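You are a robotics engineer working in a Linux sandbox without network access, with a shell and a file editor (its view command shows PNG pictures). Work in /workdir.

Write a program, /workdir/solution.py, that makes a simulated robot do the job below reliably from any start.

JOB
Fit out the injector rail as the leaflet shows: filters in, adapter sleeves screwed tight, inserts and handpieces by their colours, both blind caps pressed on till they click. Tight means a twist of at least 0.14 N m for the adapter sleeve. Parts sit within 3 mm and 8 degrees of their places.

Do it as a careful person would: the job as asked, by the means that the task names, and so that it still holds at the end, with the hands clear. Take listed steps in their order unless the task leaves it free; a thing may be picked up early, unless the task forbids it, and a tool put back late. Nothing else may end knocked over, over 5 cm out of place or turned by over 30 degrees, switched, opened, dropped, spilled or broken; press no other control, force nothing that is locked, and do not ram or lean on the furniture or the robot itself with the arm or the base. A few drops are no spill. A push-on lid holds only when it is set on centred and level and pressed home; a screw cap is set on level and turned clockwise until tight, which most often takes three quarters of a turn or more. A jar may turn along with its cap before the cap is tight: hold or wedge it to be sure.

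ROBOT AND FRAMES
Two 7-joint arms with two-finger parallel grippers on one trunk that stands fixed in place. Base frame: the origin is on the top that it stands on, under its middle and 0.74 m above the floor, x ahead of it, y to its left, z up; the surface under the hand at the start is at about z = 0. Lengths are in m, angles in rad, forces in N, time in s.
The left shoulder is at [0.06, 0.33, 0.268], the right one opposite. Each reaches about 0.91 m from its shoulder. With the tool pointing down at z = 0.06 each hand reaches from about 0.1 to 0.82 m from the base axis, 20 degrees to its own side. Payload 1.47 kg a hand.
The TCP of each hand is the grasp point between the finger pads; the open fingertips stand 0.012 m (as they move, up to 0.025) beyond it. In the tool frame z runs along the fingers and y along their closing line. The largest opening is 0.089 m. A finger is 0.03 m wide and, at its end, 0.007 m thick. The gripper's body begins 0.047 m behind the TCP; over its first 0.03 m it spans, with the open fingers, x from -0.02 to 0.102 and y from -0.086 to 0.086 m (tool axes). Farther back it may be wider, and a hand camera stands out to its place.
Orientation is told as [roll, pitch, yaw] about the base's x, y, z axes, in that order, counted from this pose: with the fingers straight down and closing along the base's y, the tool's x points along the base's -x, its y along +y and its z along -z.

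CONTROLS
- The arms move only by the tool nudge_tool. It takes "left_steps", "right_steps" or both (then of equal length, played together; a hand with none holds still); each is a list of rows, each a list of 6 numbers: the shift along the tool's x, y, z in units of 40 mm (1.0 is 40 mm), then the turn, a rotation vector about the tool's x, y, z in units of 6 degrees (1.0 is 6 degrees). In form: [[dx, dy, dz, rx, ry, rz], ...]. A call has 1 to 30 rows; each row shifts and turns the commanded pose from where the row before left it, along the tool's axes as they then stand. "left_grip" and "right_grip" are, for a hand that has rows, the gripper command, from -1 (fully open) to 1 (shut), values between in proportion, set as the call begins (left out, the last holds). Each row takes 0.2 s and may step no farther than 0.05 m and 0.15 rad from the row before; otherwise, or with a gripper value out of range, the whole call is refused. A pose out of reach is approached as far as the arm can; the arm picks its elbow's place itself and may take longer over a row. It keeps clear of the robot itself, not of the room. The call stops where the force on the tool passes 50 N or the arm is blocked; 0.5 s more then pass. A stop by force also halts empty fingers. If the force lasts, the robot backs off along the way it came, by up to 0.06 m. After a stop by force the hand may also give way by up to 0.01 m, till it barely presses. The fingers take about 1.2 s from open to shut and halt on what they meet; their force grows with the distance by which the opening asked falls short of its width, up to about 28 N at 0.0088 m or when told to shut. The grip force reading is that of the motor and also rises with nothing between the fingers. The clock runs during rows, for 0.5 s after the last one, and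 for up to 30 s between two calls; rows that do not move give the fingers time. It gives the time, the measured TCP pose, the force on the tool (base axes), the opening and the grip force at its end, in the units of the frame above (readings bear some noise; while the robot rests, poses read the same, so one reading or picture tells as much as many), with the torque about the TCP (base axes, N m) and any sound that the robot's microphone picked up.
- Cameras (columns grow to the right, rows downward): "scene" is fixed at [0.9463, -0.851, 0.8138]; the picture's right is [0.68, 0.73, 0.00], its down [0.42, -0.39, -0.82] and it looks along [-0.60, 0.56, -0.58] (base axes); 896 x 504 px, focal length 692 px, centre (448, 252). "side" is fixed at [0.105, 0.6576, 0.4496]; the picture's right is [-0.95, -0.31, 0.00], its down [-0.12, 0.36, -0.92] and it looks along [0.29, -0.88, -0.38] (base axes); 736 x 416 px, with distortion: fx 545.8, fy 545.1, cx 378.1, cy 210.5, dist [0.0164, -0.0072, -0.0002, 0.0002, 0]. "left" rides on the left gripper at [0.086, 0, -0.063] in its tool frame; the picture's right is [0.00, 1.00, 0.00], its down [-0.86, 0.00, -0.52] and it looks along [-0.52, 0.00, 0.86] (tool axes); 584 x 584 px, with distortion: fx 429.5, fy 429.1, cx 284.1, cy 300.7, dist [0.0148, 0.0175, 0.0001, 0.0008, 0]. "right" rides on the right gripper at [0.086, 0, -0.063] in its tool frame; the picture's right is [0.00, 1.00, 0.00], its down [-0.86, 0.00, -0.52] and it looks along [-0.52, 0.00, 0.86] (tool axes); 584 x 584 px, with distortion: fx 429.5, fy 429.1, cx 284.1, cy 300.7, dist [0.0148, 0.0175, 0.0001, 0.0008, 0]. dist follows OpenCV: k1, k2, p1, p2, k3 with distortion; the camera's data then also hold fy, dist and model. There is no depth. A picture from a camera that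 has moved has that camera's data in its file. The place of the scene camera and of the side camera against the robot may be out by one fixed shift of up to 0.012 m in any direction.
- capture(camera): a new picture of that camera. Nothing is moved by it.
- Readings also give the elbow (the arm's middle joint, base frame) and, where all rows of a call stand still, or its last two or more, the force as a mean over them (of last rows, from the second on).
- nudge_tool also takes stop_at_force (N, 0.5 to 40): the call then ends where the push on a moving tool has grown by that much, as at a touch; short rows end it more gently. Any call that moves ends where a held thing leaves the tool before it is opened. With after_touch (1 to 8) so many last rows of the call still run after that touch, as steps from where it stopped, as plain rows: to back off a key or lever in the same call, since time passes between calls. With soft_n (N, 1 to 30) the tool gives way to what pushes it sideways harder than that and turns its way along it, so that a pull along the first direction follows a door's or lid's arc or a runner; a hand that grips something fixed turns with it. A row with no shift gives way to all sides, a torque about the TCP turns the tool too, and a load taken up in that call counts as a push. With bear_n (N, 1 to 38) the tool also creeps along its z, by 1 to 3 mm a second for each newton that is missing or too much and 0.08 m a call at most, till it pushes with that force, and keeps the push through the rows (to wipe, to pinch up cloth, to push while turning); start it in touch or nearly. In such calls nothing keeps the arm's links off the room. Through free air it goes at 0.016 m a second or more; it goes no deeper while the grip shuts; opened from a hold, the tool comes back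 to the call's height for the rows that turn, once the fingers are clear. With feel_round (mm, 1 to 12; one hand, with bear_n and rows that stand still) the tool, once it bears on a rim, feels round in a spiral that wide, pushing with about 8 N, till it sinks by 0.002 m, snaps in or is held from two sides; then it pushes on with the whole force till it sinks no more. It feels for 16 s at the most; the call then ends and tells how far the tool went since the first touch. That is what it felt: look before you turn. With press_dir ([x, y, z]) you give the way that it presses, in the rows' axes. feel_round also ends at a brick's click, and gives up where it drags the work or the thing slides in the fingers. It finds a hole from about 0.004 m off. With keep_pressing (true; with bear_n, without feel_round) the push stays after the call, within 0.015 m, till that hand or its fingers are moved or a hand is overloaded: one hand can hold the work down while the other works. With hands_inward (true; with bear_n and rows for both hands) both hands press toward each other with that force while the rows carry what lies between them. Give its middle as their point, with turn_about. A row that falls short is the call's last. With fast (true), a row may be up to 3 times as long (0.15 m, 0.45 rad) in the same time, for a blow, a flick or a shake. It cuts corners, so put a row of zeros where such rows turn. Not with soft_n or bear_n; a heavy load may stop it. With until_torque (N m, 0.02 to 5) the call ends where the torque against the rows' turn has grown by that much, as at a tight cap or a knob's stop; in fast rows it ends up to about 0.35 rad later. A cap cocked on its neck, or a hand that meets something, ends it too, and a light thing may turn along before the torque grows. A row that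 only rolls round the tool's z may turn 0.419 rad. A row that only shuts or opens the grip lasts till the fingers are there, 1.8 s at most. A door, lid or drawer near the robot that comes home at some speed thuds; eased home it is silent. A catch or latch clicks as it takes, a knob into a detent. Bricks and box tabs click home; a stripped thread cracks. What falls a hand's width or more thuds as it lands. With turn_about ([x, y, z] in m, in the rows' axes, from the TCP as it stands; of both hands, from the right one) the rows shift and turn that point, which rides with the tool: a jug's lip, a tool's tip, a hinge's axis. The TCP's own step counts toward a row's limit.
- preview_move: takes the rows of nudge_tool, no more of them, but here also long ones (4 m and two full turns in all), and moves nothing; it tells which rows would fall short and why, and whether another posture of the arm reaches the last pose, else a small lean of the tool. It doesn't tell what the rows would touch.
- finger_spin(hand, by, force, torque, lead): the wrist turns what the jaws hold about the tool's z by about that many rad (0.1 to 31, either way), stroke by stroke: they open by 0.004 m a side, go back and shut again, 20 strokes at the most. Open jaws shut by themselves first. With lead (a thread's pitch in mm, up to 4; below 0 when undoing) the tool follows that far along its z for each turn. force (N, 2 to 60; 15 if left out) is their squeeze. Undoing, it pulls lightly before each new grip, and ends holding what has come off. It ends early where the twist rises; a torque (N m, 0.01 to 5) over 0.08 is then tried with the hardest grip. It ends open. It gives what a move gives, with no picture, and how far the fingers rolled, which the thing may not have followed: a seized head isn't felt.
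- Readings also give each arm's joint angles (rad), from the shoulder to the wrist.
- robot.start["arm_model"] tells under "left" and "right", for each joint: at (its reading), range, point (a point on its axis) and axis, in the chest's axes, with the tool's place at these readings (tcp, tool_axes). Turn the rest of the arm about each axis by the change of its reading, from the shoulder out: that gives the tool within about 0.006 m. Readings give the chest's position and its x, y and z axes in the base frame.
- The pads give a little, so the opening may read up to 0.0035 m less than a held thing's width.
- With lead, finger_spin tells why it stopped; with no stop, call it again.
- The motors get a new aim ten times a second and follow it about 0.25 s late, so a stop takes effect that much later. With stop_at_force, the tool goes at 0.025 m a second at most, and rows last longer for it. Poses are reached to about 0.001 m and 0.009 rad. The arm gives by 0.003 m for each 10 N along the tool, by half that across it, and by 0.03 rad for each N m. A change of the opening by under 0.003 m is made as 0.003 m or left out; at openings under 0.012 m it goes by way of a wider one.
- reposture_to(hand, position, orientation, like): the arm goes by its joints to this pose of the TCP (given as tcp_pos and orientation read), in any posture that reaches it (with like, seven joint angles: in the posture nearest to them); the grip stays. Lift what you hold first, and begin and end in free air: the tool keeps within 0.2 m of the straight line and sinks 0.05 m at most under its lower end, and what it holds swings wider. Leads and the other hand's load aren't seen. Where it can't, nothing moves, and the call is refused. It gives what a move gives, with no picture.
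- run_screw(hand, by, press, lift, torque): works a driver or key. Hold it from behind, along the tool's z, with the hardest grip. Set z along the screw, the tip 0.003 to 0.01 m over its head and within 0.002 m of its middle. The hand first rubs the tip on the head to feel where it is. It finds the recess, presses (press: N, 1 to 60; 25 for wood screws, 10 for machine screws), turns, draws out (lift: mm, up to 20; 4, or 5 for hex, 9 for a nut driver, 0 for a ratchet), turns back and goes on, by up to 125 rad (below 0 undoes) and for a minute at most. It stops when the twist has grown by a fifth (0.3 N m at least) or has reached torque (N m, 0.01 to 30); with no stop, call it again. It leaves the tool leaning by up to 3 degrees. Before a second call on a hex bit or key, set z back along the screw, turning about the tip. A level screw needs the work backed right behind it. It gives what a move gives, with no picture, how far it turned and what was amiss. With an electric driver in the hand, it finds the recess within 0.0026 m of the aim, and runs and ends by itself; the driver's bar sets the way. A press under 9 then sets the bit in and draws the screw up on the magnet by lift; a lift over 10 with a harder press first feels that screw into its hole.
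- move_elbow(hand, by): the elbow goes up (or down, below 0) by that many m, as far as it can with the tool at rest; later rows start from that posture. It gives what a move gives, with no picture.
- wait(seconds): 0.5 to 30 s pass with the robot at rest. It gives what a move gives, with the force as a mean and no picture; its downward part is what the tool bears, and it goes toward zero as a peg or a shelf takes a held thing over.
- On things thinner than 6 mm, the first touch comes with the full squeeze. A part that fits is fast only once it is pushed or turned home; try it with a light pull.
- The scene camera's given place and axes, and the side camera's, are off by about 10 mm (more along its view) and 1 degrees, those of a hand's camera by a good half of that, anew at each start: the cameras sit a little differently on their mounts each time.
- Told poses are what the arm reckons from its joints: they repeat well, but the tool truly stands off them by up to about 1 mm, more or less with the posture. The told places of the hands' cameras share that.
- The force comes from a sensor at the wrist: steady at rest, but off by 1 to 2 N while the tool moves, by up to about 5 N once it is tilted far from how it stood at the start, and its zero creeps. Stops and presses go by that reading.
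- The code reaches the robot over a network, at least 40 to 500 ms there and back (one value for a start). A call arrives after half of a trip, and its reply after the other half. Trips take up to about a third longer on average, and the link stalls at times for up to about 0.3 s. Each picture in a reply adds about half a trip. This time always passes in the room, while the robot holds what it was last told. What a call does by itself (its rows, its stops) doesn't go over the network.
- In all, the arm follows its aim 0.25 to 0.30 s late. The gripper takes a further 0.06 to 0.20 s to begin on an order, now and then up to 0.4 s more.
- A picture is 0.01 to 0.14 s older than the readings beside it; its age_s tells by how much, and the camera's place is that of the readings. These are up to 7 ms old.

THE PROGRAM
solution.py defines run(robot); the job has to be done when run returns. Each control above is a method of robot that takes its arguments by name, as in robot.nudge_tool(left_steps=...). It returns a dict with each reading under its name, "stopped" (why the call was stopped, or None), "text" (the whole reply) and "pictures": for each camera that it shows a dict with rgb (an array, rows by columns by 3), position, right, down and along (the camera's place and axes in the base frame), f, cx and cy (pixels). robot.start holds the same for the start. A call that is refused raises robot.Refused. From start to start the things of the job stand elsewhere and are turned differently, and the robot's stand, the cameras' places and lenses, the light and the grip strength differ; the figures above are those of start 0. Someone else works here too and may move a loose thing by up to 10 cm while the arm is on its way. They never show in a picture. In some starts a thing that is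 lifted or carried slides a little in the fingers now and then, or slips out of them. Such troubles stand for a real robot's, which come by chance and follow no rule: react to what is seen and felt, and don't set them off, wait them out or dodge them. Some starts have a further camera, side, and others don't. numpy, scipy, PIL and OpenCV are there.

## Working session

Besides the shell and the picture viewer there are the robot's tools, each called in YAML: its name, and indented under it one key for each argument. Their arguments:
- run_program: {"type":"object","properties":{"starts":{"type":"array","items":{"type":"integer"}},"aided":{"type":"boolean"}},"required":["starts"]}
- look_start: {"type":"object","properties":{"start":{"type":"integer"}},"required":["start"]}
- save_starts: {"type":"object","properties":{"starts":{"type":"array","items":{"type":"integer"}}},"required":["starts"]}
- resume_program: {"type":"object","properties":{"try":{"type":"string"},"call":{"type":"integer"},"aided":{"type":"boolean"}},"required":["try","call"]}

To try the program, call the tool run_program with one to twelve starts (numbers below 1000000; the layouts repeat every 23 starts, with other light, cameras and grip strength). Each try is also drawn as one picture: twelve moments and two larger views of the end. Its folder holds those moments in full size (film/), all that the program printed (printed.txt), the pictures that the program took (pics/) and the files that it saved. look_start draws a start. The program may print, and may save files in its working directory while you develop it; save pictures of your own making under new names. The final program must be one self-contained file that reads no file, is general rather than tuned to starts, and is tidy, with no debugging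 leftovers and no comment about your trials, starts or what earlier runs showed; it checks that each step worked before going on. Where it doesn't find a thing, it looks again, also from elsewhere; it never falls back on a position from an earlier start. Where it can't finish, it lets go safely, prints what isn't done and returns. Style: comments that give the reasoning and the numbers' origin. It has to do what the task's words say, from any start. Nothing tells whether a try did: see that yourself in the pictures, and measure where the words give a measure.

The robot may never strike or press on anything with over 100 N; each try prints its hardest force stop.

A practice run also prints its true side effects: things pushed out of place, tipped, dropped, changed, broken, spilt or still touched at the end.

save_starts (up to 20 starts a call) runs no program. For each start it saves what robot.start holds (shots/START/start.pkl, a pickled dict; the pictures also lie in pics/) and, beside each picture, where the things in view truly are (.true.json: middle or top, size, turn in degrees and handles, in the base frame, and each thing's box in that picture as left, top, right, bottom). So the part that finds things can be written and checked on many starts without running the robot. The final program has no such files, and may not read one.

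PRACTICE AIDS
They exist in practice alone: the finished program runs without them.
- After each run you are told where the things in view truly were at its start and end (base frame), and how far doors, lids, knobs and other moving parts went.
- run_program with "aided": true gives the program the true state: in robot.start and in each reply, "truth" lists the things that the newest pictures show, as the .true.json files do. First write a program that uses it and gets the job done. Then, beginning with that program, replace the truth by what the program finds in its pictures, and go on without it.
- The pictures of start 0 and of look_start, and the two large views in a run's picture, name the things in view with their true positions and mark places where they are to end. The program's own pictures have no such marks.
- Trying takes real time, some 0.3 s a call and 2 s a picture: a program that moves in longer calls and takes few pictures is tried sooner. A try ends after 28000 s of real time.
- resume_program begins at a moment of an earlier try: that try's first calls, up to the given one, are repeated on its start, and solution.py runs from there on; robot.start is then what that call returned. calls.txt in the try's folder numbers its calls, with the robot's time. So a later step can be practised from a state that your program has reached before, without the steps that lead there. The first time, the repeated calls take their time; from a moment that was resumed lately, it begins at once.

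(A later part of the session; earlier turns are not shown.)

```bash
cd /workdir && cat src/i_job.py
```

```text
# ---------------------------------------------------------------------------------------------
# The job
# ---------------------------------------------------------------------------------------------

class Job:
    def __init__(self, robot):
        self.arms = [Arm(robot, "left"), Arm(robot, "right")]
        self.arm = None         # the arm that is at work; the other one is parked
        self.bench = Bench(self.arms)
        self.planner = None
        self.colours = None     # of the four middle ports
        self.lookouts = []      # the spots over which a search is still to look
        self.doubted = []       # where a part seemed to be, and could not be seen or taken from close by
        self.steps = []         # (kind, colour, port), in the leaflet's order
        self.done = {}          # for each step that is done, its part

    def bring(self, arm, pose):
        """Takes an empty hand to a pose high above the bench."""
        if self.arm not in (None, arm):
            self.arm.park()
        self.arm = arm
        arm.rise()
        arm.reposture(pose)

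    # ---- Looking round ----

    def look_from(self, spot, pitch, yaw=None):
        """A picture from 0.42 above this spot, by the arm and the turn of the wrist that come easiest; or None."""
        options = []
        poses = [tool_pose([*spot[:2], 0.42], turn, pitch) @ frame(-CAMERA[:3, 3]) for turn in YAWS]
        points = np.array([apply(pose, hand_points(WIDEST)) for pose in poses])
        free = clearance(points, self.bench.robot + self.bench.boards) > 0.03
        for arm in self.arms:
            leeway = np.where(free, arm.leeway(poses), -1)
            costs = 0.6 * (arm is not self.arm) + 2 * (apart(spot, arm.base * [1, -1, 1]) < 0.3) - np.minimum(leeway, 0.6)
            costs += 0 if yaw is None else abs((YAWS - yaw + np.pi) % (2 * np.pi) - np.pi)
            options += [(cost, arm, pose) for cost, pose, left in zip(costs, poses, leeway) if left > 0.1]
        for _, arm, pose in sorted(options, key=lambda option: option[0])[:12:4]:
            try:
                self.bring(arm, pose)
            except Setback:
                continue
            if arm.width < 0.08:
                arm.open_to(WIDEST)
            return arm.look()
        return None

    def calibrate(self, arm, rail):
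        """Four pictures from over the rail's middle, each at another opening and a quarter turn on."""
        middle, views = rail[:3, 3], []
        azimuth, _ = arm.bearing(rail)
        self.bring(arm, tool_pose(middle + UP * TRAVEL, azimuth + np.pi / 4))
        for quarter, width in enumerate((WIDEST, 0.065, 0.045, 0.03)):
            arm.open_to(width)
            arm.reposture(tool_pose(middle + UP * 0.19, azimuth + np.pi / 4 + quarter * np.pi / 2))
            views.append(arm.look())
        arm.mount, rail = mount_and_rail(views, mount_from_fingers(views), rail)
        for view in views:
            view.set_mount(arm.mount)
        return rail, views

    def survey_rail(self):
        """Finds the rail, calibrates both cameras over it and reads its labels."""
        for spot in grid([0.26, 0.4, 0.15], [-0.2, 0.0, -0.1, 0.1, -0.3, 0.25]):
            view = self.look_from(spot, 0.35, np.pi / 2)
            rail = view and find_rail(view)
            if rail is None:
                continue
            try:
                rails, views = {}, []
                for arm in sorted(self.arms, key=lambda arm: arm is not self.arm):
                    rails[arm], seen = self.calibrate(arm, rail)
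                    rail, views = rails[arm], views + seen
            except Setback:
                continue
            for side in (np.eye(4), frame(turn=UP * np.pi)):
                self.colours = read_labels(views, rail @ side)
                if self.colours:
                    self.bench.rail = rail @ side
                    self.bench.ports = {arm: apply(rails[arm] @ side, PORTS) for arm in self.arms}
                    return
        raise Setback("the rail with its four coloured labels was not found")

    def survey_parts(self):
        """Slanting pictures along the rail show the parts, the handpieces' bands and the leaflet behind them."""
        bench, rail = self.bench, self.bench.rail
        stations = np.linspace(-0.3, 0.3, 5) * np.sign((rail[:3, 3] - self.arm.base) @ rail[:3, 1])
        views = [self.look_from(apply(rail, [-0.1, y, 0]), 0.17, yaw_of(rail)) for y in stations]
        views = [view for view in views if view]
        leaflet = find_leaflet(views)
        if leaflet:
            bench.boards.append(block(leaflet[0] @ frame([0.049, 0, 0]), 0.05, leaflet[1], -0.01, 0.31))
        bench.fence_off()
        for view in views:
            bench.note(view)
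        bench.add_holders()

    def begin_search(self, near):
        spots = apply(self.bench.rail, grid([-0.3, -0.08, 0.12], [-0.48, -0.26, 0, 0.26, 0.48], [0]))
        self.lookouts = [near] + sorted(spots, key=lambda spot: apart(spot, near))

    def search(self, kind, colour):
        """The waiting parts of this sort. While fewer are known than needed, it looks from more and more places."""
        bench = self.bench
        needed = (sum(step[:2] == (kind, colour) for step in self.steps)
                  - sum((part.kind, part.colour) == (kind, colour) for part in bench.fitted))
        while True:
            parts = bench.waiting(kind, colour)
            sure = [part for part in parts if all(apart(part.mark, place) > 0.015 for place in self.doubted)]
            if len(sure) >= needed or not self.lookouts:
                return sure or parts
            bench.fallen.add(kind)
            view = self.look_from(self.lookouts.pop(0), 0.4, yaw_of(bench.rail))
            if view:
                bench.note(view, kind, colour)

    def sits(self, kind, colour, port):
        """Whether such a part sits on the port, as seen from where the hand is or else from either side."""
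        bench = self.bench
        for y in (None, -0.08, 0.08):
            spot = None if y is None else apply(bench.rail, PORTS[port] + [-0.15, y, 0])
            view = self.arm.look() if y is None else self.look_from(spot, 0.2, yaw_of(bench.rail))
            target = bench.seated(self.arm, kind, colour, port)
            seen = view and locate(bench.screened(view, bench.on_port(port)), target, 0.004)
            # A handpiece leans in the play of its insert, which shifts its band by up to 0.002.
            if seen and apart(seen.pos, target.pos) < 0.0025 + 0.002 * (kind is HANDPIECE):
                return True
        return False

    # ---- Moving one part ----

    def look_closely(self, move):
        """Corrects the move by a close picture of its part."""
        part, bench = move.part, self.bench
        view = bench.screened(move.arm.look(), bench.itself(part))
        # From afar, a fallen sleeve is known to 0.012 and other parts to 0.005.
        seen = either_way_up(view, part, 0.014) if part.kind in bench.fallen else locate(view, part, 0.008)
        bench.loose.remove(part)
        if seen is None:
            self.begin_search(part.mark)
            self.doubted.append(part.mark)
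            raise Setback("it is not where it was")
        move.part = seen
        bench.loose.append(seen)
        as_planned = np.allclose(part.pose, seen.pose, atol=0.001)     # two close pictures differ by that much
        if norm(turn_between(part.pose, seen.pose)) > 0.7 or not (as_planned or self.planner.can_take(move)):
            raise Upset("it does not lie as it seemed to from afar")

    def take(self, move):
        """Looks at the part from above and from close by, and shuts the fingers on it."""
        arm, kind, bench = move.arm, move.part.kind, self.bench
        out, top = way_out(move.part, move.grip)
        self.bring(arm, top)
        bench.note(arm.look())
        if move.part not in bench.loose or not self.planner.can_take(move):
            raise Upset("things have been moved")
        way = next((way for way in islice(self.planner.routes(move), 6) if arm.can([out, move.grip, *way, move.goal])), None)
        if way is None:
            raise Setback(f"the {arm.side} arm can't reach all of the way")
        arm.open_to(move.opening)
        before = standoff(move.part, move.grip)
        # What has fallen may lie among things that are not known, so the hand then goes ready for a touch.
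        care = {"stop_at_force": 10} if kind in bench.fallen else {}
        arm.go(out, **care)
        try:
            arm.go(before, **care)
            self.look_closely(move)
        except Setback:
            arm.move(out)
            raise
        try:
            if arm.feel(backed(move.grip, 0.02), move.grip) and norm((arm.pose - move.grip)[:3, 3]) > 0.003:
                raise Setback("the fingers met something on the way down")
            move.held = inv(arm.pose) @ move.part.pose
            move.held[1, 3] -= apply(move.held, UP * kind.middle)[1]    # the pads centre it
            arm.open_to(move.hold)
            # The pads give by up to 3.5 mm, the handpieces taper, and rubber gives by more than is asked at times.
            if not (arm.holding and -0.006 - kind.squash < arm.width - move.width < 0.002):
                raise Setback("the fingers did not close on it")
        except Setback:
            arm.open_to(move.opening)
            arm.move(backed(move.grip, 0.02), before, out)
            raise
        bench.loose.remove(move.part)
        arm.heard = ""
        move.way = [lifted(move.part, arm.aim)] + way[1:]

    def line_up(self, move):
        """Measures the part in the fingers, and its port by what lies right under it."""
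        arm, bench, port = move.arm, self.bench, move.port
        view = bench.screened(arm.look(), [] if port is None else bench.on_port(port))
        move.held = inv(view.hand) @ see_held(view, move.part.at(view.hand @ move.held)).pose
        if port is None:
            return
        expected, below = bench.ports[arm][port], bench.on_port(port)
        if not below:
            middle = port_near(view, expected, 0.003)
        else:
            # A filter has play in its port and shows its middle poorly.
            top = bench.seated(arm, below[-1].kind, below[-1].colour, port)
            seen = top.kind is not FILTER and locate(view, top, 0.003)
            middle = seen.pos if seen and apart(seen.pos, expected) < 0.003 else None
        if middle is not None:
            bench.ports[arm][port, :2] = move.target.pose[:2, 3] = middle[:2]

    def set_in(self, move):
        """Lowers the held part until it rests in or on its seat; from the second try on it feels round a rim."""
        arm, kind = move.arm, move.part.kind
        for attempt in range(4):
            self.line_up(move)
            arm.go(raised(move.goal, move.hover), step=0.015)
            arm.feel(raised(move.goal, -0.004))
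            if not arm.holding:
                break
            if attempt > 0 and arm.pose[2, 3] - move.goal[2, 3] > kind.slack:
                arm.press(8, feel_round=4)
            if arm.pose[2, 3] - move.goal[2, 3] < kind.slack:
                return
            arm.go(raised(move.goal, move.hover), step=0.015)
        raise Setback("it does not go in")

    def set_down(self, move):
        """Lowers the held part until it touches the bench."""
        if move.target.stance == UPRIGHT:
            self.line_up(move)
        move.arm.go(raised(move.goal, move.hover), step=0.015)
        move.arm.feel(raised(move.goal, -0.015))

    def let_go(self, move, part):
        """Opens the hand and draws it back from the part, which is left as given."""
        arm = move.arm
        # A slim part that stands free topples at a touch, so the fingers leave it more air.
        arm.open_to(max(move.opening, 0.05 * (part.stance == UPRIGHT and part.pos[2] < 0.002 and bool(part.kind.sunk))))
        arm.move(standoff(part, arm.aim), step=0.02)
        arm.aim = arm.pose

    def put_back(self, move):
        """Back the way it came and down by touch, since it may hang lower than it did."""
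        arm, way = move.arm, move.way
        reached = int(np.argmin([norm((pose - arm.pose)[:3, 3]) for pose in way]))
        if reached > 0:
            arm.move(*way[reached:0:-1])
        arm.feel(way[0], move.grip)
        self.let_go(move, move.part)
        arm.move(way_out(move.part, arm.aim)[0])
        self.bench.loose.append(move.part)

    def transfer(self, move):
        """Takes the part and brings it to rest at its target, still held."""
        self.take(move)
        arm, way, width = move.arm, move.way, move.arm.width
        try:
            if not move.hover:
                arm.feel(move.goal, force=10)
                return
            arm.go(way[0], step=0.015)
            if arm.width < width - 0.001:
                raise Upset("it slid in the fingers")
            arm.go(*way[1:])
            if not arm.holding:     # the robot notices only when what leaves the fingers was held firmly
                raise Loss()
            if move.port is None:
                self.set_down(move)
            else:
                self.set_in(move)
        except Setback:
            arm.open_to(move.hold)    # fingers that are following a sliding part get there first
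            if arm.holding:
                self.put_back(move)
                raise
            self.begin_search(arm.pose[:3, 3])
            arm.open_to(move.opening)
            raise Loss("it slipped out of the fingers") from None

    # ---- Making it fast ----

    def screw(self, move, afresh):
        """Takes the sleeve again, centred on its port, and turns it tight. Its thread takes three turns of 1.5 mm."""
        arm = move.arm
        centred = grip_pose(SLEEVE, move.target.pos + UP * 0.004, yaw_of(arm.aim))
        arm.open_to(move.opening)
        # Feeling round a rim leaves the commanded pose up to 7 mm off, which shows only once the hand has moved.
        arm.move(centred, stop_at_force=6)
        arm.aim = arm.pose
        arm.go(centred, stop_at_force=6)
        arm.open_to(0)
        if afresh:
            arm.spin(-13.0, -1.5)
            arm.open_to(0)
        arm.press(6)
        tight = any(arm.spin(13.0, 1.5) for _ in range(3))
        self.let_go(move, move.target)
        return tight

    def press_on(self, move, force):
        """Presses on the part's top with the shut fingertips; gives how far that then stands above its place."""
        arm = move.arm
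        pose = backed(tool_pose(move.target.pos + UP * move.part.kind.height, yaw_of(arm.aim)), tip_depth(0))
        arm.open_to(0)
        arm.go(raised(pose, 0.03), step=0.015)
        arm.feel(raised(pose, -0.004))
        if force:
            arm.press(force)
            arm.move(raised(pose, 0.015), step=0.015)
            arm.feel(raised(pose, -0.004))
        gap = arm.pose[2, 3] - pose[2, 3]
        arm.move(raised(pose, 0.05))
        arm.open_to(move.opening)
        return gap

    def fasten(self, move):
        """Makes the part fast and lets go of it; whether it went home."""
        kind = move.part.kind
        if kind in (FILTER, HANDPIECE):
            move.arm.press(5 if kind is FILTER else 12)
            self.let_go(move, move.target)
            return True
        if kind is not SLEEVE and move.arm.holding:
            self.let_go(move, move.target)
        for attempt in range(3):
            try:
                tight = kind is not SLEEVE or self.screw(move, afresh=attempt > 0)
                # A push fit takes 35 N at the most. A part that is cocked stands over 4 mm high.
                level = self.press_on(move, {SLEEVE: 0, CAP: 38, INSERT: 15}[kind]) < 0.003
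                # A cap sinks by only 1 mm as it clicks on, so that is told by its sound.
                if tight and level and (kind is not CAP or "snap" in move.arm.heard):
                    return True
            except Setback as setback:
                print(f"{move.part}: {setback}")
                self.let_go(move, move.target)
        return False

    # ---- The steps ----

    def see_heading(self, part):
        """Finds which way a handpiece faces that has been stood on the bench, from straight above."""
        if self.look_from(part.pos, 0.4):
            low = raised(self.arm.aim, -0.13)
            if np.isfinite(self.planner.costs(self.arm, [[self.arm.aim, low]], WIDEST, [])[0]):
                self.arm.move(low)
            part.pose = seen_from_above(self.arm.look(), part)

    def see_to_port(self, move):
        """A part that has left the fingers may have come down on its port. Gives what attempt gives."""
        arm, kind = move.arm, move.part.kind
        if kind is HANDPIECE:   # it either stands in its insert, which the look that follows tells, or has toppled off
            return True
        out, top = way_out(move.target, move.goal)
        self.bring(arm, top)
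        arm.go(out, standoff(move.target, move.goal))
        for _ in range(3):
            gap = self.press_on(move, 0)
            if gap < -0.003:    # the fingertips met nothing
                return None
            if gap < 0.003 if kind is FILTER else self.fasten(move):
                return True
            # It is crooked or upside down, so it goes back to the bench as it is. That way round it may be narrower.
            arm.open_to(move.opening + 0.008)
            arm.go(standoff(move.target, move.goal))
            arm.feel(move.goal)
            arm.open_to(max(move.hold - 0.007, 0))
            if not arm.feel(raised(arm.aim, move.hover), force=10) and arm.holding:
                self.put_back(move)
                return None
            self.let_go(move, move.target)
        return False

    def attempt(self, move):
        """Carries out the move. Gives whether its part went home, or None if it has not come onto the port."""
        try:
            self.transfer(move)
        except Loss as loss:
            print(f"{move.part}: {loss}")
            self.bench.fallen.add(move.part.kind)
            return None if move.port is None else self.see_to_port(move)
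        if move.port is not None:
            return self.fasten(move)
        self.let_go(move, move.target)
        self.bench.loose.append(move.target)
        self.planner.detours += move.target.stance == move.part.stance
        return None

    def fit(self, kind, colour, port):
        """Brings a part to the port and makes it fast, with as many moves and new tries as that takes."""
        bench, move = self.bench, None
        self.planner, self.doubted = Planner(self.arms, bench, port), []
        self.begin_search(bench.rail[:3, 3])
        bench.wanted = {step[0] for step in self.steps if step not in self.done}
        bench.loose = [part for part in bench.loose if part.kind in bench.wanted]   # the rest are stale entries
        for _ in range(30):
            parts = self.search(kind, colour)
            for part in parts:
                shifted = move and part is move.target and move.part.stance == UPRIGHT
                if kind is HANDPIECE and part.stance == UPRIGHT and part.pos[2] < 0.002 and not shifted:
                    self.see_heading(part)
            move = self.planner.next_move(parts, self.arm)
            if move is None:
                if not self.lookouts:
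                    return
                self.doubted += [part.mark for part in parts]    # what can't be taken may be a look-alike
                continue
            try:
                home = self.attempt(move)
            except Setback as setback:
                print(f"{move.part}: {setback}")
                if not isinstance(setback, Upset):
                    self.planner.failed.append(move)
                    if sum(failed.part.overlaps(move.part) for failed in self.planner.failed) > 2:
                        self.doubted.append(move.part.mark)
                continue
            if home is not None and self.sits(kind, colour, port):
                bench.fitted.append(bench.seated(self.arm, kind, colour, port))
                if home:
                    self.done[kind, colour, port] = bench.fitted[-1]
                return

    def fit_all(self, kind):
        """All steps with this kind of part, and once more those that failed. Nothing goes on top of a failed step."""
        for step in 2 * [step for step in self.steps if step[0] is kind]:
            below = [other for other in self.steps[:self.steps.index(step)] if other[2] == step[2]]
            if all(other in self.done for other in below) and len(self.bench.on_port(step[2])) == len(below):
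                self.fit(*step)

    def work(self):
        for arm in self.arms[::-1]:
            arm.move(raised(arm.aim, max(0.0, 0.36 - arm.aim[2, 3])))
            arm.park()
        self.survey_rail()
        self.survey_parts()
        middle = list(enumerate(self.colours, start=1))
        self.steps = [(kind, "", port) for kind in (FILTER, SLEEVE) for port, _ in middle] + [(CAP, "", 0), (CAP, "", 5)]
        self.steps += [(kind, colour, port) for kind in (INSERT, HANDPIECE) for port, colour in middle]
        for kind in (FILTER, SLEEVE, CAP, INSERT, HANDPIECE):
            self.fit_all(kind)
        self.finish()

    def finish(self):
        """The handpieces only stand in their inserts, so all of them get a last look from the front."""
        self.look_from(apply(self.bench.rail, [-0.15, 0, 0]), 0.2, yaw_of(self.bench.rail))
        for step in [step for step in self.done if step[0] is HANDPIECE]:
            if not self.sits(*step):
                self.bench.fitted.remove(self.done.pop(step))
                self.fit(*step)
        for kind, colour, port in self.steps:
            if (kind, colour, port) not in self.done:
                print(f"Not done: the {colour} {kind.name} on port {port + 1}".replace("  ", " "))
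        self.arm.park()


def run(robot):
    try:
        Job(robot).work()
    except Setback as setback:
        print(f"Stopped, with empty hands: {setback}")
```

```bash
cd /workdir && cat src/f_arm.py src/g_bench.py
```

```text
# ---------------------------------------------------------------------------------------------
# The arms
# ---------------------------------------------------------------------------------------------

DOWN = np.diag([-1.0, 1.0, -1.0, 1.0])   # the tool's pose at orientation [0, 0, 0]
TRAVEL = 0.33       # reposture_to may sink by 0.05: from here the fingertips still clear all that stands on the bench
WIDEST = 0.0889


def tool_pose(point, yaw, pitch=0.0):
    """The tool pointing down; it looks towards yaw, and a pitch below 0 leans it towards its camera."""
    return frame(point, UP * yaw) @ frame(turn=[0, pitch, 0]) @ DOWN


def backed(pose, distance):
    return pose @ frame([0, 0, -distance])


def way_up(pose, z, back):
    """Two poses that lead up to that height: drawn back along the fingers by at most so much, then straight up."""
    out = backed(pose, np.clip((z - pose[2, 3]) / -pose[2, 2], 0, back))
    return [out, raised(out, max(0.0, z - out[2, 3]))]


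def grip_pose(kind, point, yaw, pitch=0.0):
    """The tool's pose with the part that stands on this point between its fingertips."""
    # A leaning finger dips a corner, so it takes the short parts a little higher.
    tips = point + UP * (kind.reach + 0.008 * abs(np.tan(pitch)) * (kind.height < 0.03))
    return backed(tool_pose(tips, yaw, pitch), tip_depth(2 * kind.radius))


def foothold(size):
    """How far the fingertips stay off the bench when they hold a fallen part that is this high."""
    return max(0.0015, 0.35 * size - 0.006)


def fingertips(width, opening):
    return grid([-0.016, 0.016], np.array([-1, 1]) * (opening / 2 + 0.007), [tip_depth(width)])


def lying_grip(part, turn, aside, pitch, roll, width, opening):
    """The tool's pose astride a lying part: turned against its axis, and set aside along the pads."""
    pose = frame(part.mark, part.pose[:3, 2] * roll) @ tool_pose(np.zeros(3), part.heading + turn, pitch)
    pose = frame(aside * np.cross(pose[:3, 1], UP)) @ pose
    lowest = part.mark[2] - part.kind.radius + foothold(2 * part.kind.radius)
    return backed(pose, (lowest - apply(pose, fingertips(width, opening))[:, 2].min()) / -pose[2, 2])


def corner_grip(part, pitch):
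    """A leaning grip whose fingertips clear the bench both now and after the quarter turn to the next stance."""
    kind, width = part.kind, 2 * part.kind.radius
    pose, ups, lacking = tool_pose(part.mark, part.heading + np.pi * (pitch < 0), pitch), [], []
    for state in (part, part.on_bench(part.mark, part.heading, part.stance + 1)):
        into = state.pose @ inv(part.pose)
        ups.append(into[2, :3])
        lacking.append(foothold(width if state.stance == LYING else kind.height)
                       - apply(into @ pose, fingertips(width, width))[:, 2].min())
    return frame(np.linalg.solve([*ups, pose[:3, 1]], [*lacking, 0])) @ pose


class Arm:
    """One arm with its hand and camera. aim is the commanded pose, from which nudge_tool counts its rows."""

    def __init__(self, robot, side):
        self.robot, self.side = robot, side
        model, chest = robot.start["arm_model"][side], np.array(robot.start["chest position"])
        self.zero, self.limits = np.array(model["at"]), np.array(model["range"])
        # Rows stop turning the wrist at about 2.65 rad, and a straighter elbow than 0.8 rad moves poorly.
        self.limits[6], self.limits[3, 0] = (-2.65, 2.65), 0.8
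        self.pivots = np.array(model["point"]) + chest
        self.axes = np.array(model["axis"]) / norm(model["axis"], axis=1, keepdims=True)
        self.tcp, self.tool = np.array(model["tcp"]) + chest, Rotation.from_matrix(np.transpose(model["tool_axes"]))
        self.base = self.pivots[0] * [1, 1, 0]
        self.sign = np.sign(self.base[1])
        self.mount, self.offsets = CAMERA, []
        self.heard = ""     # the sounds during this arm's moves, since it last took a part
        self.read(robot.start)
        self.aim = self.pose

    def read(self, reply):
        self.pose = frame(reply[self.side + "_tcp_pos"],
                          Rotation.from_euler("xyz", reply[self.side + "_orientation"]).as_rotvec()) @ DOWN
        self.width, self.squeeze = reply[self.side + "_width"], reply[self.side + "_grip_force"]
        self.stopped = reply.get("stopped") or ""
        self.heard += str(reply.get("heard") or "")

    @property
    def holding(self):
        """Empty fingers either press on nothing or are shut. Rubber pushes back with 1 N or more."""
        return self.squeeze > 0.5 and self.width > 0.005

    def look(self):
        """A picture. The hand's pose is taken from the picture's own data, as the arm may have settled since."""
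        picture = self.robot.capture(camera=self.side)["pictures"][self.side]
        turn = Rotation.from_matrix(np.c_[picture["right"], picture["down"], picture["along"]] @ CAMERA[:3, :3].T)
        self.offsets.append(turn.inv().apply(picture["position"] - self.pose[:3, 3]))
        self.pose = frame(picture["position"] - turn.apply(np.median(self.offsets, axis=0)), turn.as_rotvec())
        return View(picture, self.pose, self.width, self.mount)

    def bearing(self, pose):
        """Where the tool is round the arm's column, and how the wrist is turned against that (0 to 2 pi)."""
        azimuth = np.arctan2(*(pose[:3, 3] - self.base)[1::-1])
        return azimuth, (yaw_of(pose) - azimuth) % (2 * np.pi)

    def posture(self, pose):
        """Rough joint angles for this pose, with the elbow up and the wrist away from its stops."""
        azimuth, wrist = self.bearing(pose)
        return [-self.sign * azimuth, -0.2, 0.0, 2.4, 0.0, 0.9, self.sign * (wrist - np.pi)]

    def leeway(self, poses, blocks=()):
        """For each pose, the least angle that a joint has left to its stops.

        It is -1 where the pose is out of reach, or where the forearm would come too near one of the blocks.
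        """
        poses = np.array(poses)
        wanted, q = Rotation.from_matrix(poses[:, :3, :3]), np.array([self.posture(pose) for pose in poses])
        for _ in range(20):
            turn, shift, pivots, axes = Rotation.identity(len(q)), 0, [], []
            for pivot, axis, angle in zip(self.pivots, self.axes, (q - self.zero).T):
                pivots.append(turn.apply(pivot) + shift)
                axes.append(turn.apply(axis))
                turn = turn * Rotation.from_rotvec(np.outer(angle, axis))
                shift = pivots[-1] - turn.apply(pivot)
            tcp = turn.apply(self.tcp) + shift
            # The seventh equation keeps the elbow in the upright plane; 0.3 m weighs a turn against a shift.
            error = np.c_[poses[:, :3, 3] - tcp, 0.3 * (wanted * (turn * self.tool).inv()).as_rotvec(), -0.1 * q[:, 2]]
            rates = np.stack([np.c_[np.cross(axis, tcp - pivot), 0.3 * axis, np.full(len(q), 0.1 * (k == 2))]
                              for k, (pivot, axis) in enumerate(zip(pivots, axes))], axis=1)
            step = np.linalg.solve(rates @ rates.transpose(0, 2, 1) + 1e-4 * np.eye(7), rates @ error[..., None])[..., 0]
            q = np.clip(q + step / np.maximum(1, abs(step).max(1, keepdims=True) / 0.5), *self.limits.T)
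        left = np.minimum(q - self.limits[:, 0], self.limits[:, 1] - q)
        # The forearm runs from over the column to the wrist, 0.3 behind the TCP, and has to pass the mast at the origin.
        mast = norm(np.linspace(self.base, poses[:, :3, 3] - 0.3 * poses[:, :3, 2], 30)[..., :2], axis=2).min(0)
        # It is 0.1 thick, and cranked sideways by 0.06. These points lie just inside its lower face.
        forearm = np.stack([pivots[4] + self.sign * back * axes[4] + aside * axes[5] - 0.035 * UP
                            for back, aside in grid(np.linspace(0, 0.3, 6), [-0.06, 0, 0.06])], axis=1)
        able = (abs(error).max(1) < 0.001) & (mast > 0.075) & (clearance(forearm, blocks) > 0.05)
        return np.where(able, left.min(1), -1.0)

    def nudge(self, rows, **options):
        self.read(self.robot.nudge_tool(**{self.side + "_steps": rows}, **options))

    def rows(self, poses, step, turn_step=0.14):
        rows, last = [], self.aim
        for pose in poses:
            shift, turn = apply(inv(last), pose[:3, 3]), turn_between(last, pose)
            count = max(1, int(np.ceil(max(norm(shift) / step, norm(turn) / turn_step))))
            rows += [np.r_[shift @ frame(turn=turn * k / count)[:3, :3] / 0.04, turn / np.radians(6)] / count
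                     for k in range(count)]
            last = pose
        return np.array(rows).tolist()

    def can(self, poses):
        """Whether the robot itself finds all of this way within reach."""
        preview = self.robot.preview_move(**{self.side + "_steps": self.rows(poses, np.inf, np.inf)})
        return "fall short" not in preview["text"]

    def move(self, *poses, step=0.04, **options):
        """Goes straight from pose to pose; False if it was stopped on the way."""
        rows = self.rows(poses, step)
        for first in range(0, len(rows), 30):
            self.nudge(rows[first:first + 30], **options)
            if self.stopped:
                self.aim = self.pose
                return False
        self.aim = poses[-1]
        return True

    def go(self, *poses, **options):
        """A move through free air, which has to arrive."""
        if not self.move(*poses, **options) or norm((self.pose - self.aim)[:3, 3]) > 0.006:
            self.aim = self.pose
            raise Setback(f"the {self.side} arm did not get through: {self.stopped or 'it fell short'}")

    def feel(self, *poses, force=4.0):
        """A slow move that ends at the first touch; True if there was one."""
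        return not self.move(*poses, step=0.004, stop_at_force=force)

    def press(self, force, **options):
        """Pushes straight down with that force, which leaves the aim 0.4 mm too deep for each newton."""
        self.nudge([[0.0] * 6] * 6, bear_n=force, press_dir=(-self.aim[2, :3]).tolist(), **options)
        self.aim = raised(self.pose, -0.0004 * force)

    def open_to(self, width):
        self.nudge([[0.0] * 6], **{self.side + "_grip": float(np.clip(1 - 2 * width / WIDEST, -1, 1))})

    def reposture(self, pose):
        try:
            self.read(self.robot.reposture_to(
                hand=self.side, position=pose[:3, 3].tolist(), like=np.array(self.posture(pose)).tolist(),
                orientation=Rotation.from_matrix((pose @ DOWN)[:3, :3]).as_euler("xyz").tolist()))
        except self.robot.Refused as refusal:
            if abs(self.bearing(pose)[0] - self.bearing(self.pose)[0]) < 1:
                raise Setback(f"the {self.side} arm can't get there: {refusal}") from refusal
            # A wide swing bulges by more than the 0.2 that reposture_to allows, so it is made in two halves.
            self.reposture(self.arc(self.pose, pose, 0, 1)[9])
            self.reposture(pose)
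        self.aim = pose
        if self.stopped or norm((self.pose - pose)[:3, 3]) > 0.006:
            self.aim = self.pose
            raise Setback(f"the {self.side} arm did not get there: {self.stopped}")

    def spin(self, by, lead):
        """Turns a sleeve on its thread; whether it came up against the torque, which is 1.5 times that asked for."""
        self.read(self.robot.finger_spin(hand=self.side, by=by, lead=lead, force=15, torque=0.22))
        self.aim = self.pose
        return "torque" in self.stopped

    def rise(self):
        if self.pose[2, 3] < TRAVEL - 0.01:
            self.move(raised(self.aim, TRAVEL - self.aim[2, 3]))

    def park(self):
        """Out of the other arm's way, high above its own end of the bench."""
        self.rise()
        self.reposture(tool_pose(self.base + [0.24, self.sign * 0.17, 0.36], np.pi))

    def arc(self, start, end, bulge, righting):
        """Level poses from one to the other round the column, with the wrist turning the way that is open.

        Half way, the curve swerves to its left by bulge, and the hand has lost that share of its lean.
        """
        (azimuth, wrist), (to_azimuth, to_wrist) = self.bearing(start), self.bearing(end)
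        radius, to_radius = apart(start[:3, 3], self.base), apart(end[:3, 3], self.base)
        swing, spin = to_azimuth - azimuth, to_azimuth + to_wrist - azimuth - wrist
        lean = turn_between(start, frame(turn=-UP * spin) @ end)
        aside, poses = np.cross(UP, (end - start)[:3, 3]) / (apart(start[:3, 3], end[:3, 3]) + 1e-6), []
        for share in np.linspace(0, 1, 21)[1:]:
            angle, out, swell = azimuth + share * swing, radius + share * (to_radius - radius), np.sin(np.pi * share)
            pose = frame(turn=UP * share * spin) @ start @ frame(turn=share * lean)
            pose = frame(turn=np.cross(UP, pose[:3, 2]) * righting * swell) @ pose
            pose[:3, 3] = self.base + [out * np.cos(angle), out * np.sin(angle), start[2, 3]] + aside * bulge * swell
            poses.append(pose)
        return poses


# ---------------------------------------------------------------------------------------------
# What stands where, and how near the hand comes to it
# ---------------------------------------------------------------------------------------------

AREA = np.array([[-0.08, 0], [0.34, 0.6]])   # where parts are looked for, in the rail's frame: its middle and half sizes


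def skin(x, y, z, step):
    """Points on the faces of the box that spans these ranges."""
    points = grid(*[np.linspace(low, high, 2 + int((high - low) / step)) for low, high in (x, y, z)])
    return points[((points == points.min(0)) | (points == points.max(0))).any(1)]


@lru_cache
def hand_points(width):
    """The hand's surface in the tool frame, as measured in the other hand's pictures."""
    y, z = width / 2, tip_depth(width)
    half = np.vstack([skin((-0.016, 0.016), (y, y + 0.007), (z - 0.04, z), 0.009),              # finger
                      skin((-0.01, 0.01), (y + 0.007, y + 0.014), (z - 0.04, z - 0.01), 0.011),
                      skin((-0.014, 0.014), (y + 0.007, y + 0.02), (z - 0.055, z - 0.04), 0.015),  # its hinge
                      grid([-0.007, 0.007], [y + 0.026], [z - 0.056]),                           # the outer link
                      grid([-0.007, 0.007], [y + 0.032], [z - 0.063]),
                      grid([-0.007, 0.007], [y + 0.037], [z - 0.071]),
                      grid([-0.007, 0.007], [y + 0.042], [z - 0.08, z - 0.095])])
    return np.vstack([half, half * [1, -1, 1],
                      skin((-0.024, 0.024), (-0.04, 0.04), (-0.07, -0.047), 0.025),      # the body
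                      skin((-0.037, 0.037), (-0.053, 0.053), (-0.16, -0.08), 0.03),
                      skin((-0.053, -0.03), (-0.018, 0.018), (-0.118, -0.077), 0.03),
                      skin((0.08, 0.114), (-0.015, 0.015), (-0.1, -0.06), 0.02),        # the camera and its bracket
                      grid([0.06], [-0.015, 0.015], [-0.105]),
                      *[circle(0.047, z, 12) for z in (-0.19, -0.23, -0.27)]])            # the wrist


@lru_cache
def part_points(kind):
    return np.vstack([circle(kind.radius, z, 8) for z in np.linspace(0, kind.height, 2 + int(kind.height / 0.015))])


class Bench:
    """All that is known of the things on the bench."""

    def __init__(self, arms):
        self.rail, self.holders, self.boards = None, [], []
        self.ports = {}       # for each arm, where its own joints and camera put the ports
        self.wanted = {FILTER, SLEEVE, CAP, INSERT, HANDPIECE}    # the kinds of which some are still to be fitted
        self.loose = []
        self.fitted = []      # what sits on the rail, in the order in which it went on
        self.fallen = set()   # the kinds of which one may have fallen
        self.clearings = set()   # (x, y) of spots that a picture has shown bare
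        # The robot's own mast between the arms, and their columns with the shoulders on top.
        self.robot = [block(np.eye(4), 0, 0, 0, 0.08, 0.047), block(np.eye(4), 0, 0, 0, 1, 0.022),
                      block(frame([-0.022, 0, 0]), 0.063, 0, 0.095, 0.125, 0.031),
                      block(frame([0.04, 0, 0]), 0.031, 0.023, 0.095, 0.125, 0.005)]
        for arm in arms:
            self.robot += [block(frame(arm.base), 0, 0, 0, 0.17, 0.065), block(frame(arm.base), 0, 0, 0.17, 0.33, 0.085)]

    def seated(self, arm, kind, colour, port):
        """The part as it is to sit on this port."""
        return Part(kind, colour, frame([*self.ports[arm][port, :2], kind.seat], UP * yaw_of(self.rail)))

    def on_port(self, port):
        return [part for part in self.fitted if apart(part.pos, apply(self.rail, PORTS[port])) < 0.01]

    def waiting(self, kind, colour):
        return [part for part in self.loose if part.kind is kind and part.colour == colour]

    def itself(self, part):
        """All entries that stand for this part: there is only one of each coloured sort."""
        return self.waiting(part.kind, part.colour) if part.colour else [part]

    def rail_blocks(self):
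        blocks = [block(self.rail, 0.02, 0.18, 0, 0.032), block(self.rail @ frame([0, -0.19, 0]), 0.008, 0.013, 0, 0.025)]
        blocks += [block(self.rail @ frame([0, y, 0]), 0.046, 0.0125, 0, 0.012) for y in (-0.12, 0.12)]
        return blocks + [block(self.rail @ frame(port), 0, 0, -0.02, 0, 0.01) for port in PORTS]

    @staticmethod
    def part_blocks(part):
        kind = part.kind
        if kind is not HANDPIECE:
            return [block(part.pose, 0, 0, 0, kind.height, kind.radius)]
        # It tapers above the grip, and its head stands 0.0155 off the axis, towards its own -x.
        head = (0, 0, 0.07, kind.height, 0.013) if part.stance == LYING else (0.0078, 0, 0.07, kind.height, 0.006)
        return [block(part.pose, 0, 0, 0, 0.07, kind.radius), block(part.pose @ frame([-head[0], 0, 0]), *head)]

    def things(self, but=()):
        parts = [part for part in self.loose + self.fitted if part not in but]
        return self.boards + self.holders + self.rail_blocks() + sum(map(self.part_blocks, parts), [])

    def blocks(self, but=()):
        return self.robot + self.things(but)

    def screened(self, view, but):
        """The view, told what may stand in the line of sight."""
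        view.screens = [screen for screen in self.blocks(but) if not any(screen is holder for holder in self.holders)]
        return view

    def has_room_for(self, part):
        """Whether a part can be there at all: holes and screws in the fixed things look much like parts."""
        in_holder = part.stance == UPRIGHT and part.pos[2] > 0.002
        solid = self.robot + self.boards + self.rail_blocks() + self.holders * (not in_holder)
        return (clearance(np.array([[*part.mark[:2], 0.005]]), solid) > part.kind.radius - 0.005
                and (abs(apply(inv(self.rail), part.mark)[:2] - AREA[0]) < AREA[1]).all())

    def fence_off(self):
        """What stands more than 0.08 beyond the area that is looked over is not known, so it all counts as solid."""
        for side in ([1, 0], [0, 1], [0, -1]):
            self.boards.append(block(self.rail @ frame([*AREA[0] + (AREA[1] + 1.08) * side, 0]), 1, 1, 0, 0.25))

    def note(self, view, *sort):
        """Adds the parts that this picture shows, and the fallen ones of that sort (kind, colour) if one is given.

        What it misses is kept, unless bare bench shows in its place.
        """
        found = find_parts(self.screened(view, self.loose))
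        self.loose = [part for part in self.loose if not bare(view, part.mark[None], 0.025)[0]]
        if sort and sort[0] is not HANDPIECE:
            found += find_fallen(view, *sort)
        found = [part for part in found if part.kind in self.wanted and self.has_room_for(part)]
        for part in found:
            rivals = [old for old in self.loose if part.overlaps(old)]
            same = [old for old in rivals if (str(old), old.stance == LYING) == (str(part), part.stance == LYING)]
            if any(apart(old.mark, part.mark) < (0.012 if part.score < old.score - 0.2 else 0.005) for old in same):
                continue
            if all(other in same or other.score <= part.score for other in rivals + found if part.overlaps(other)):
                self.loose = [old for old in self.loose if old not in rivals] + [part]
                if part.stance == UPRIGHT:
                    part.pose[:3, :3] = self.rail[:3, :3]
        spots = apply(self.rail, grid(np.linspace(-0.14, 0.14, 15), np.linspace(-0.36, 0.36, 19), [0]))
        self.clearings |= {(x, y) for x, y, _ in spots[bare(view, spots, 0.04)]}

    def add_holders(self):
        """The tray and the stand lie under the rows of filters and handpieces."""
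        for kind, half_width, overhang, height in ((FILTER, 0.015, 0.022, 0.012), (HANDPIECE, 0.023, 0.026, 0.03)):
            row = [part.pos * [1, 1, 0] for part in self.loose if part.kind is kind]
            for a, b in combinations(row, 2):
                if apart(a, b) < 0.06:
                    pose = frame((a + b) / 2, UP * np.arctan2(*(b - a)[1::-1]))
                    self.holders.append(block(pose, apart(a, b) / 2 + overhang, half_width, 0, height))
```

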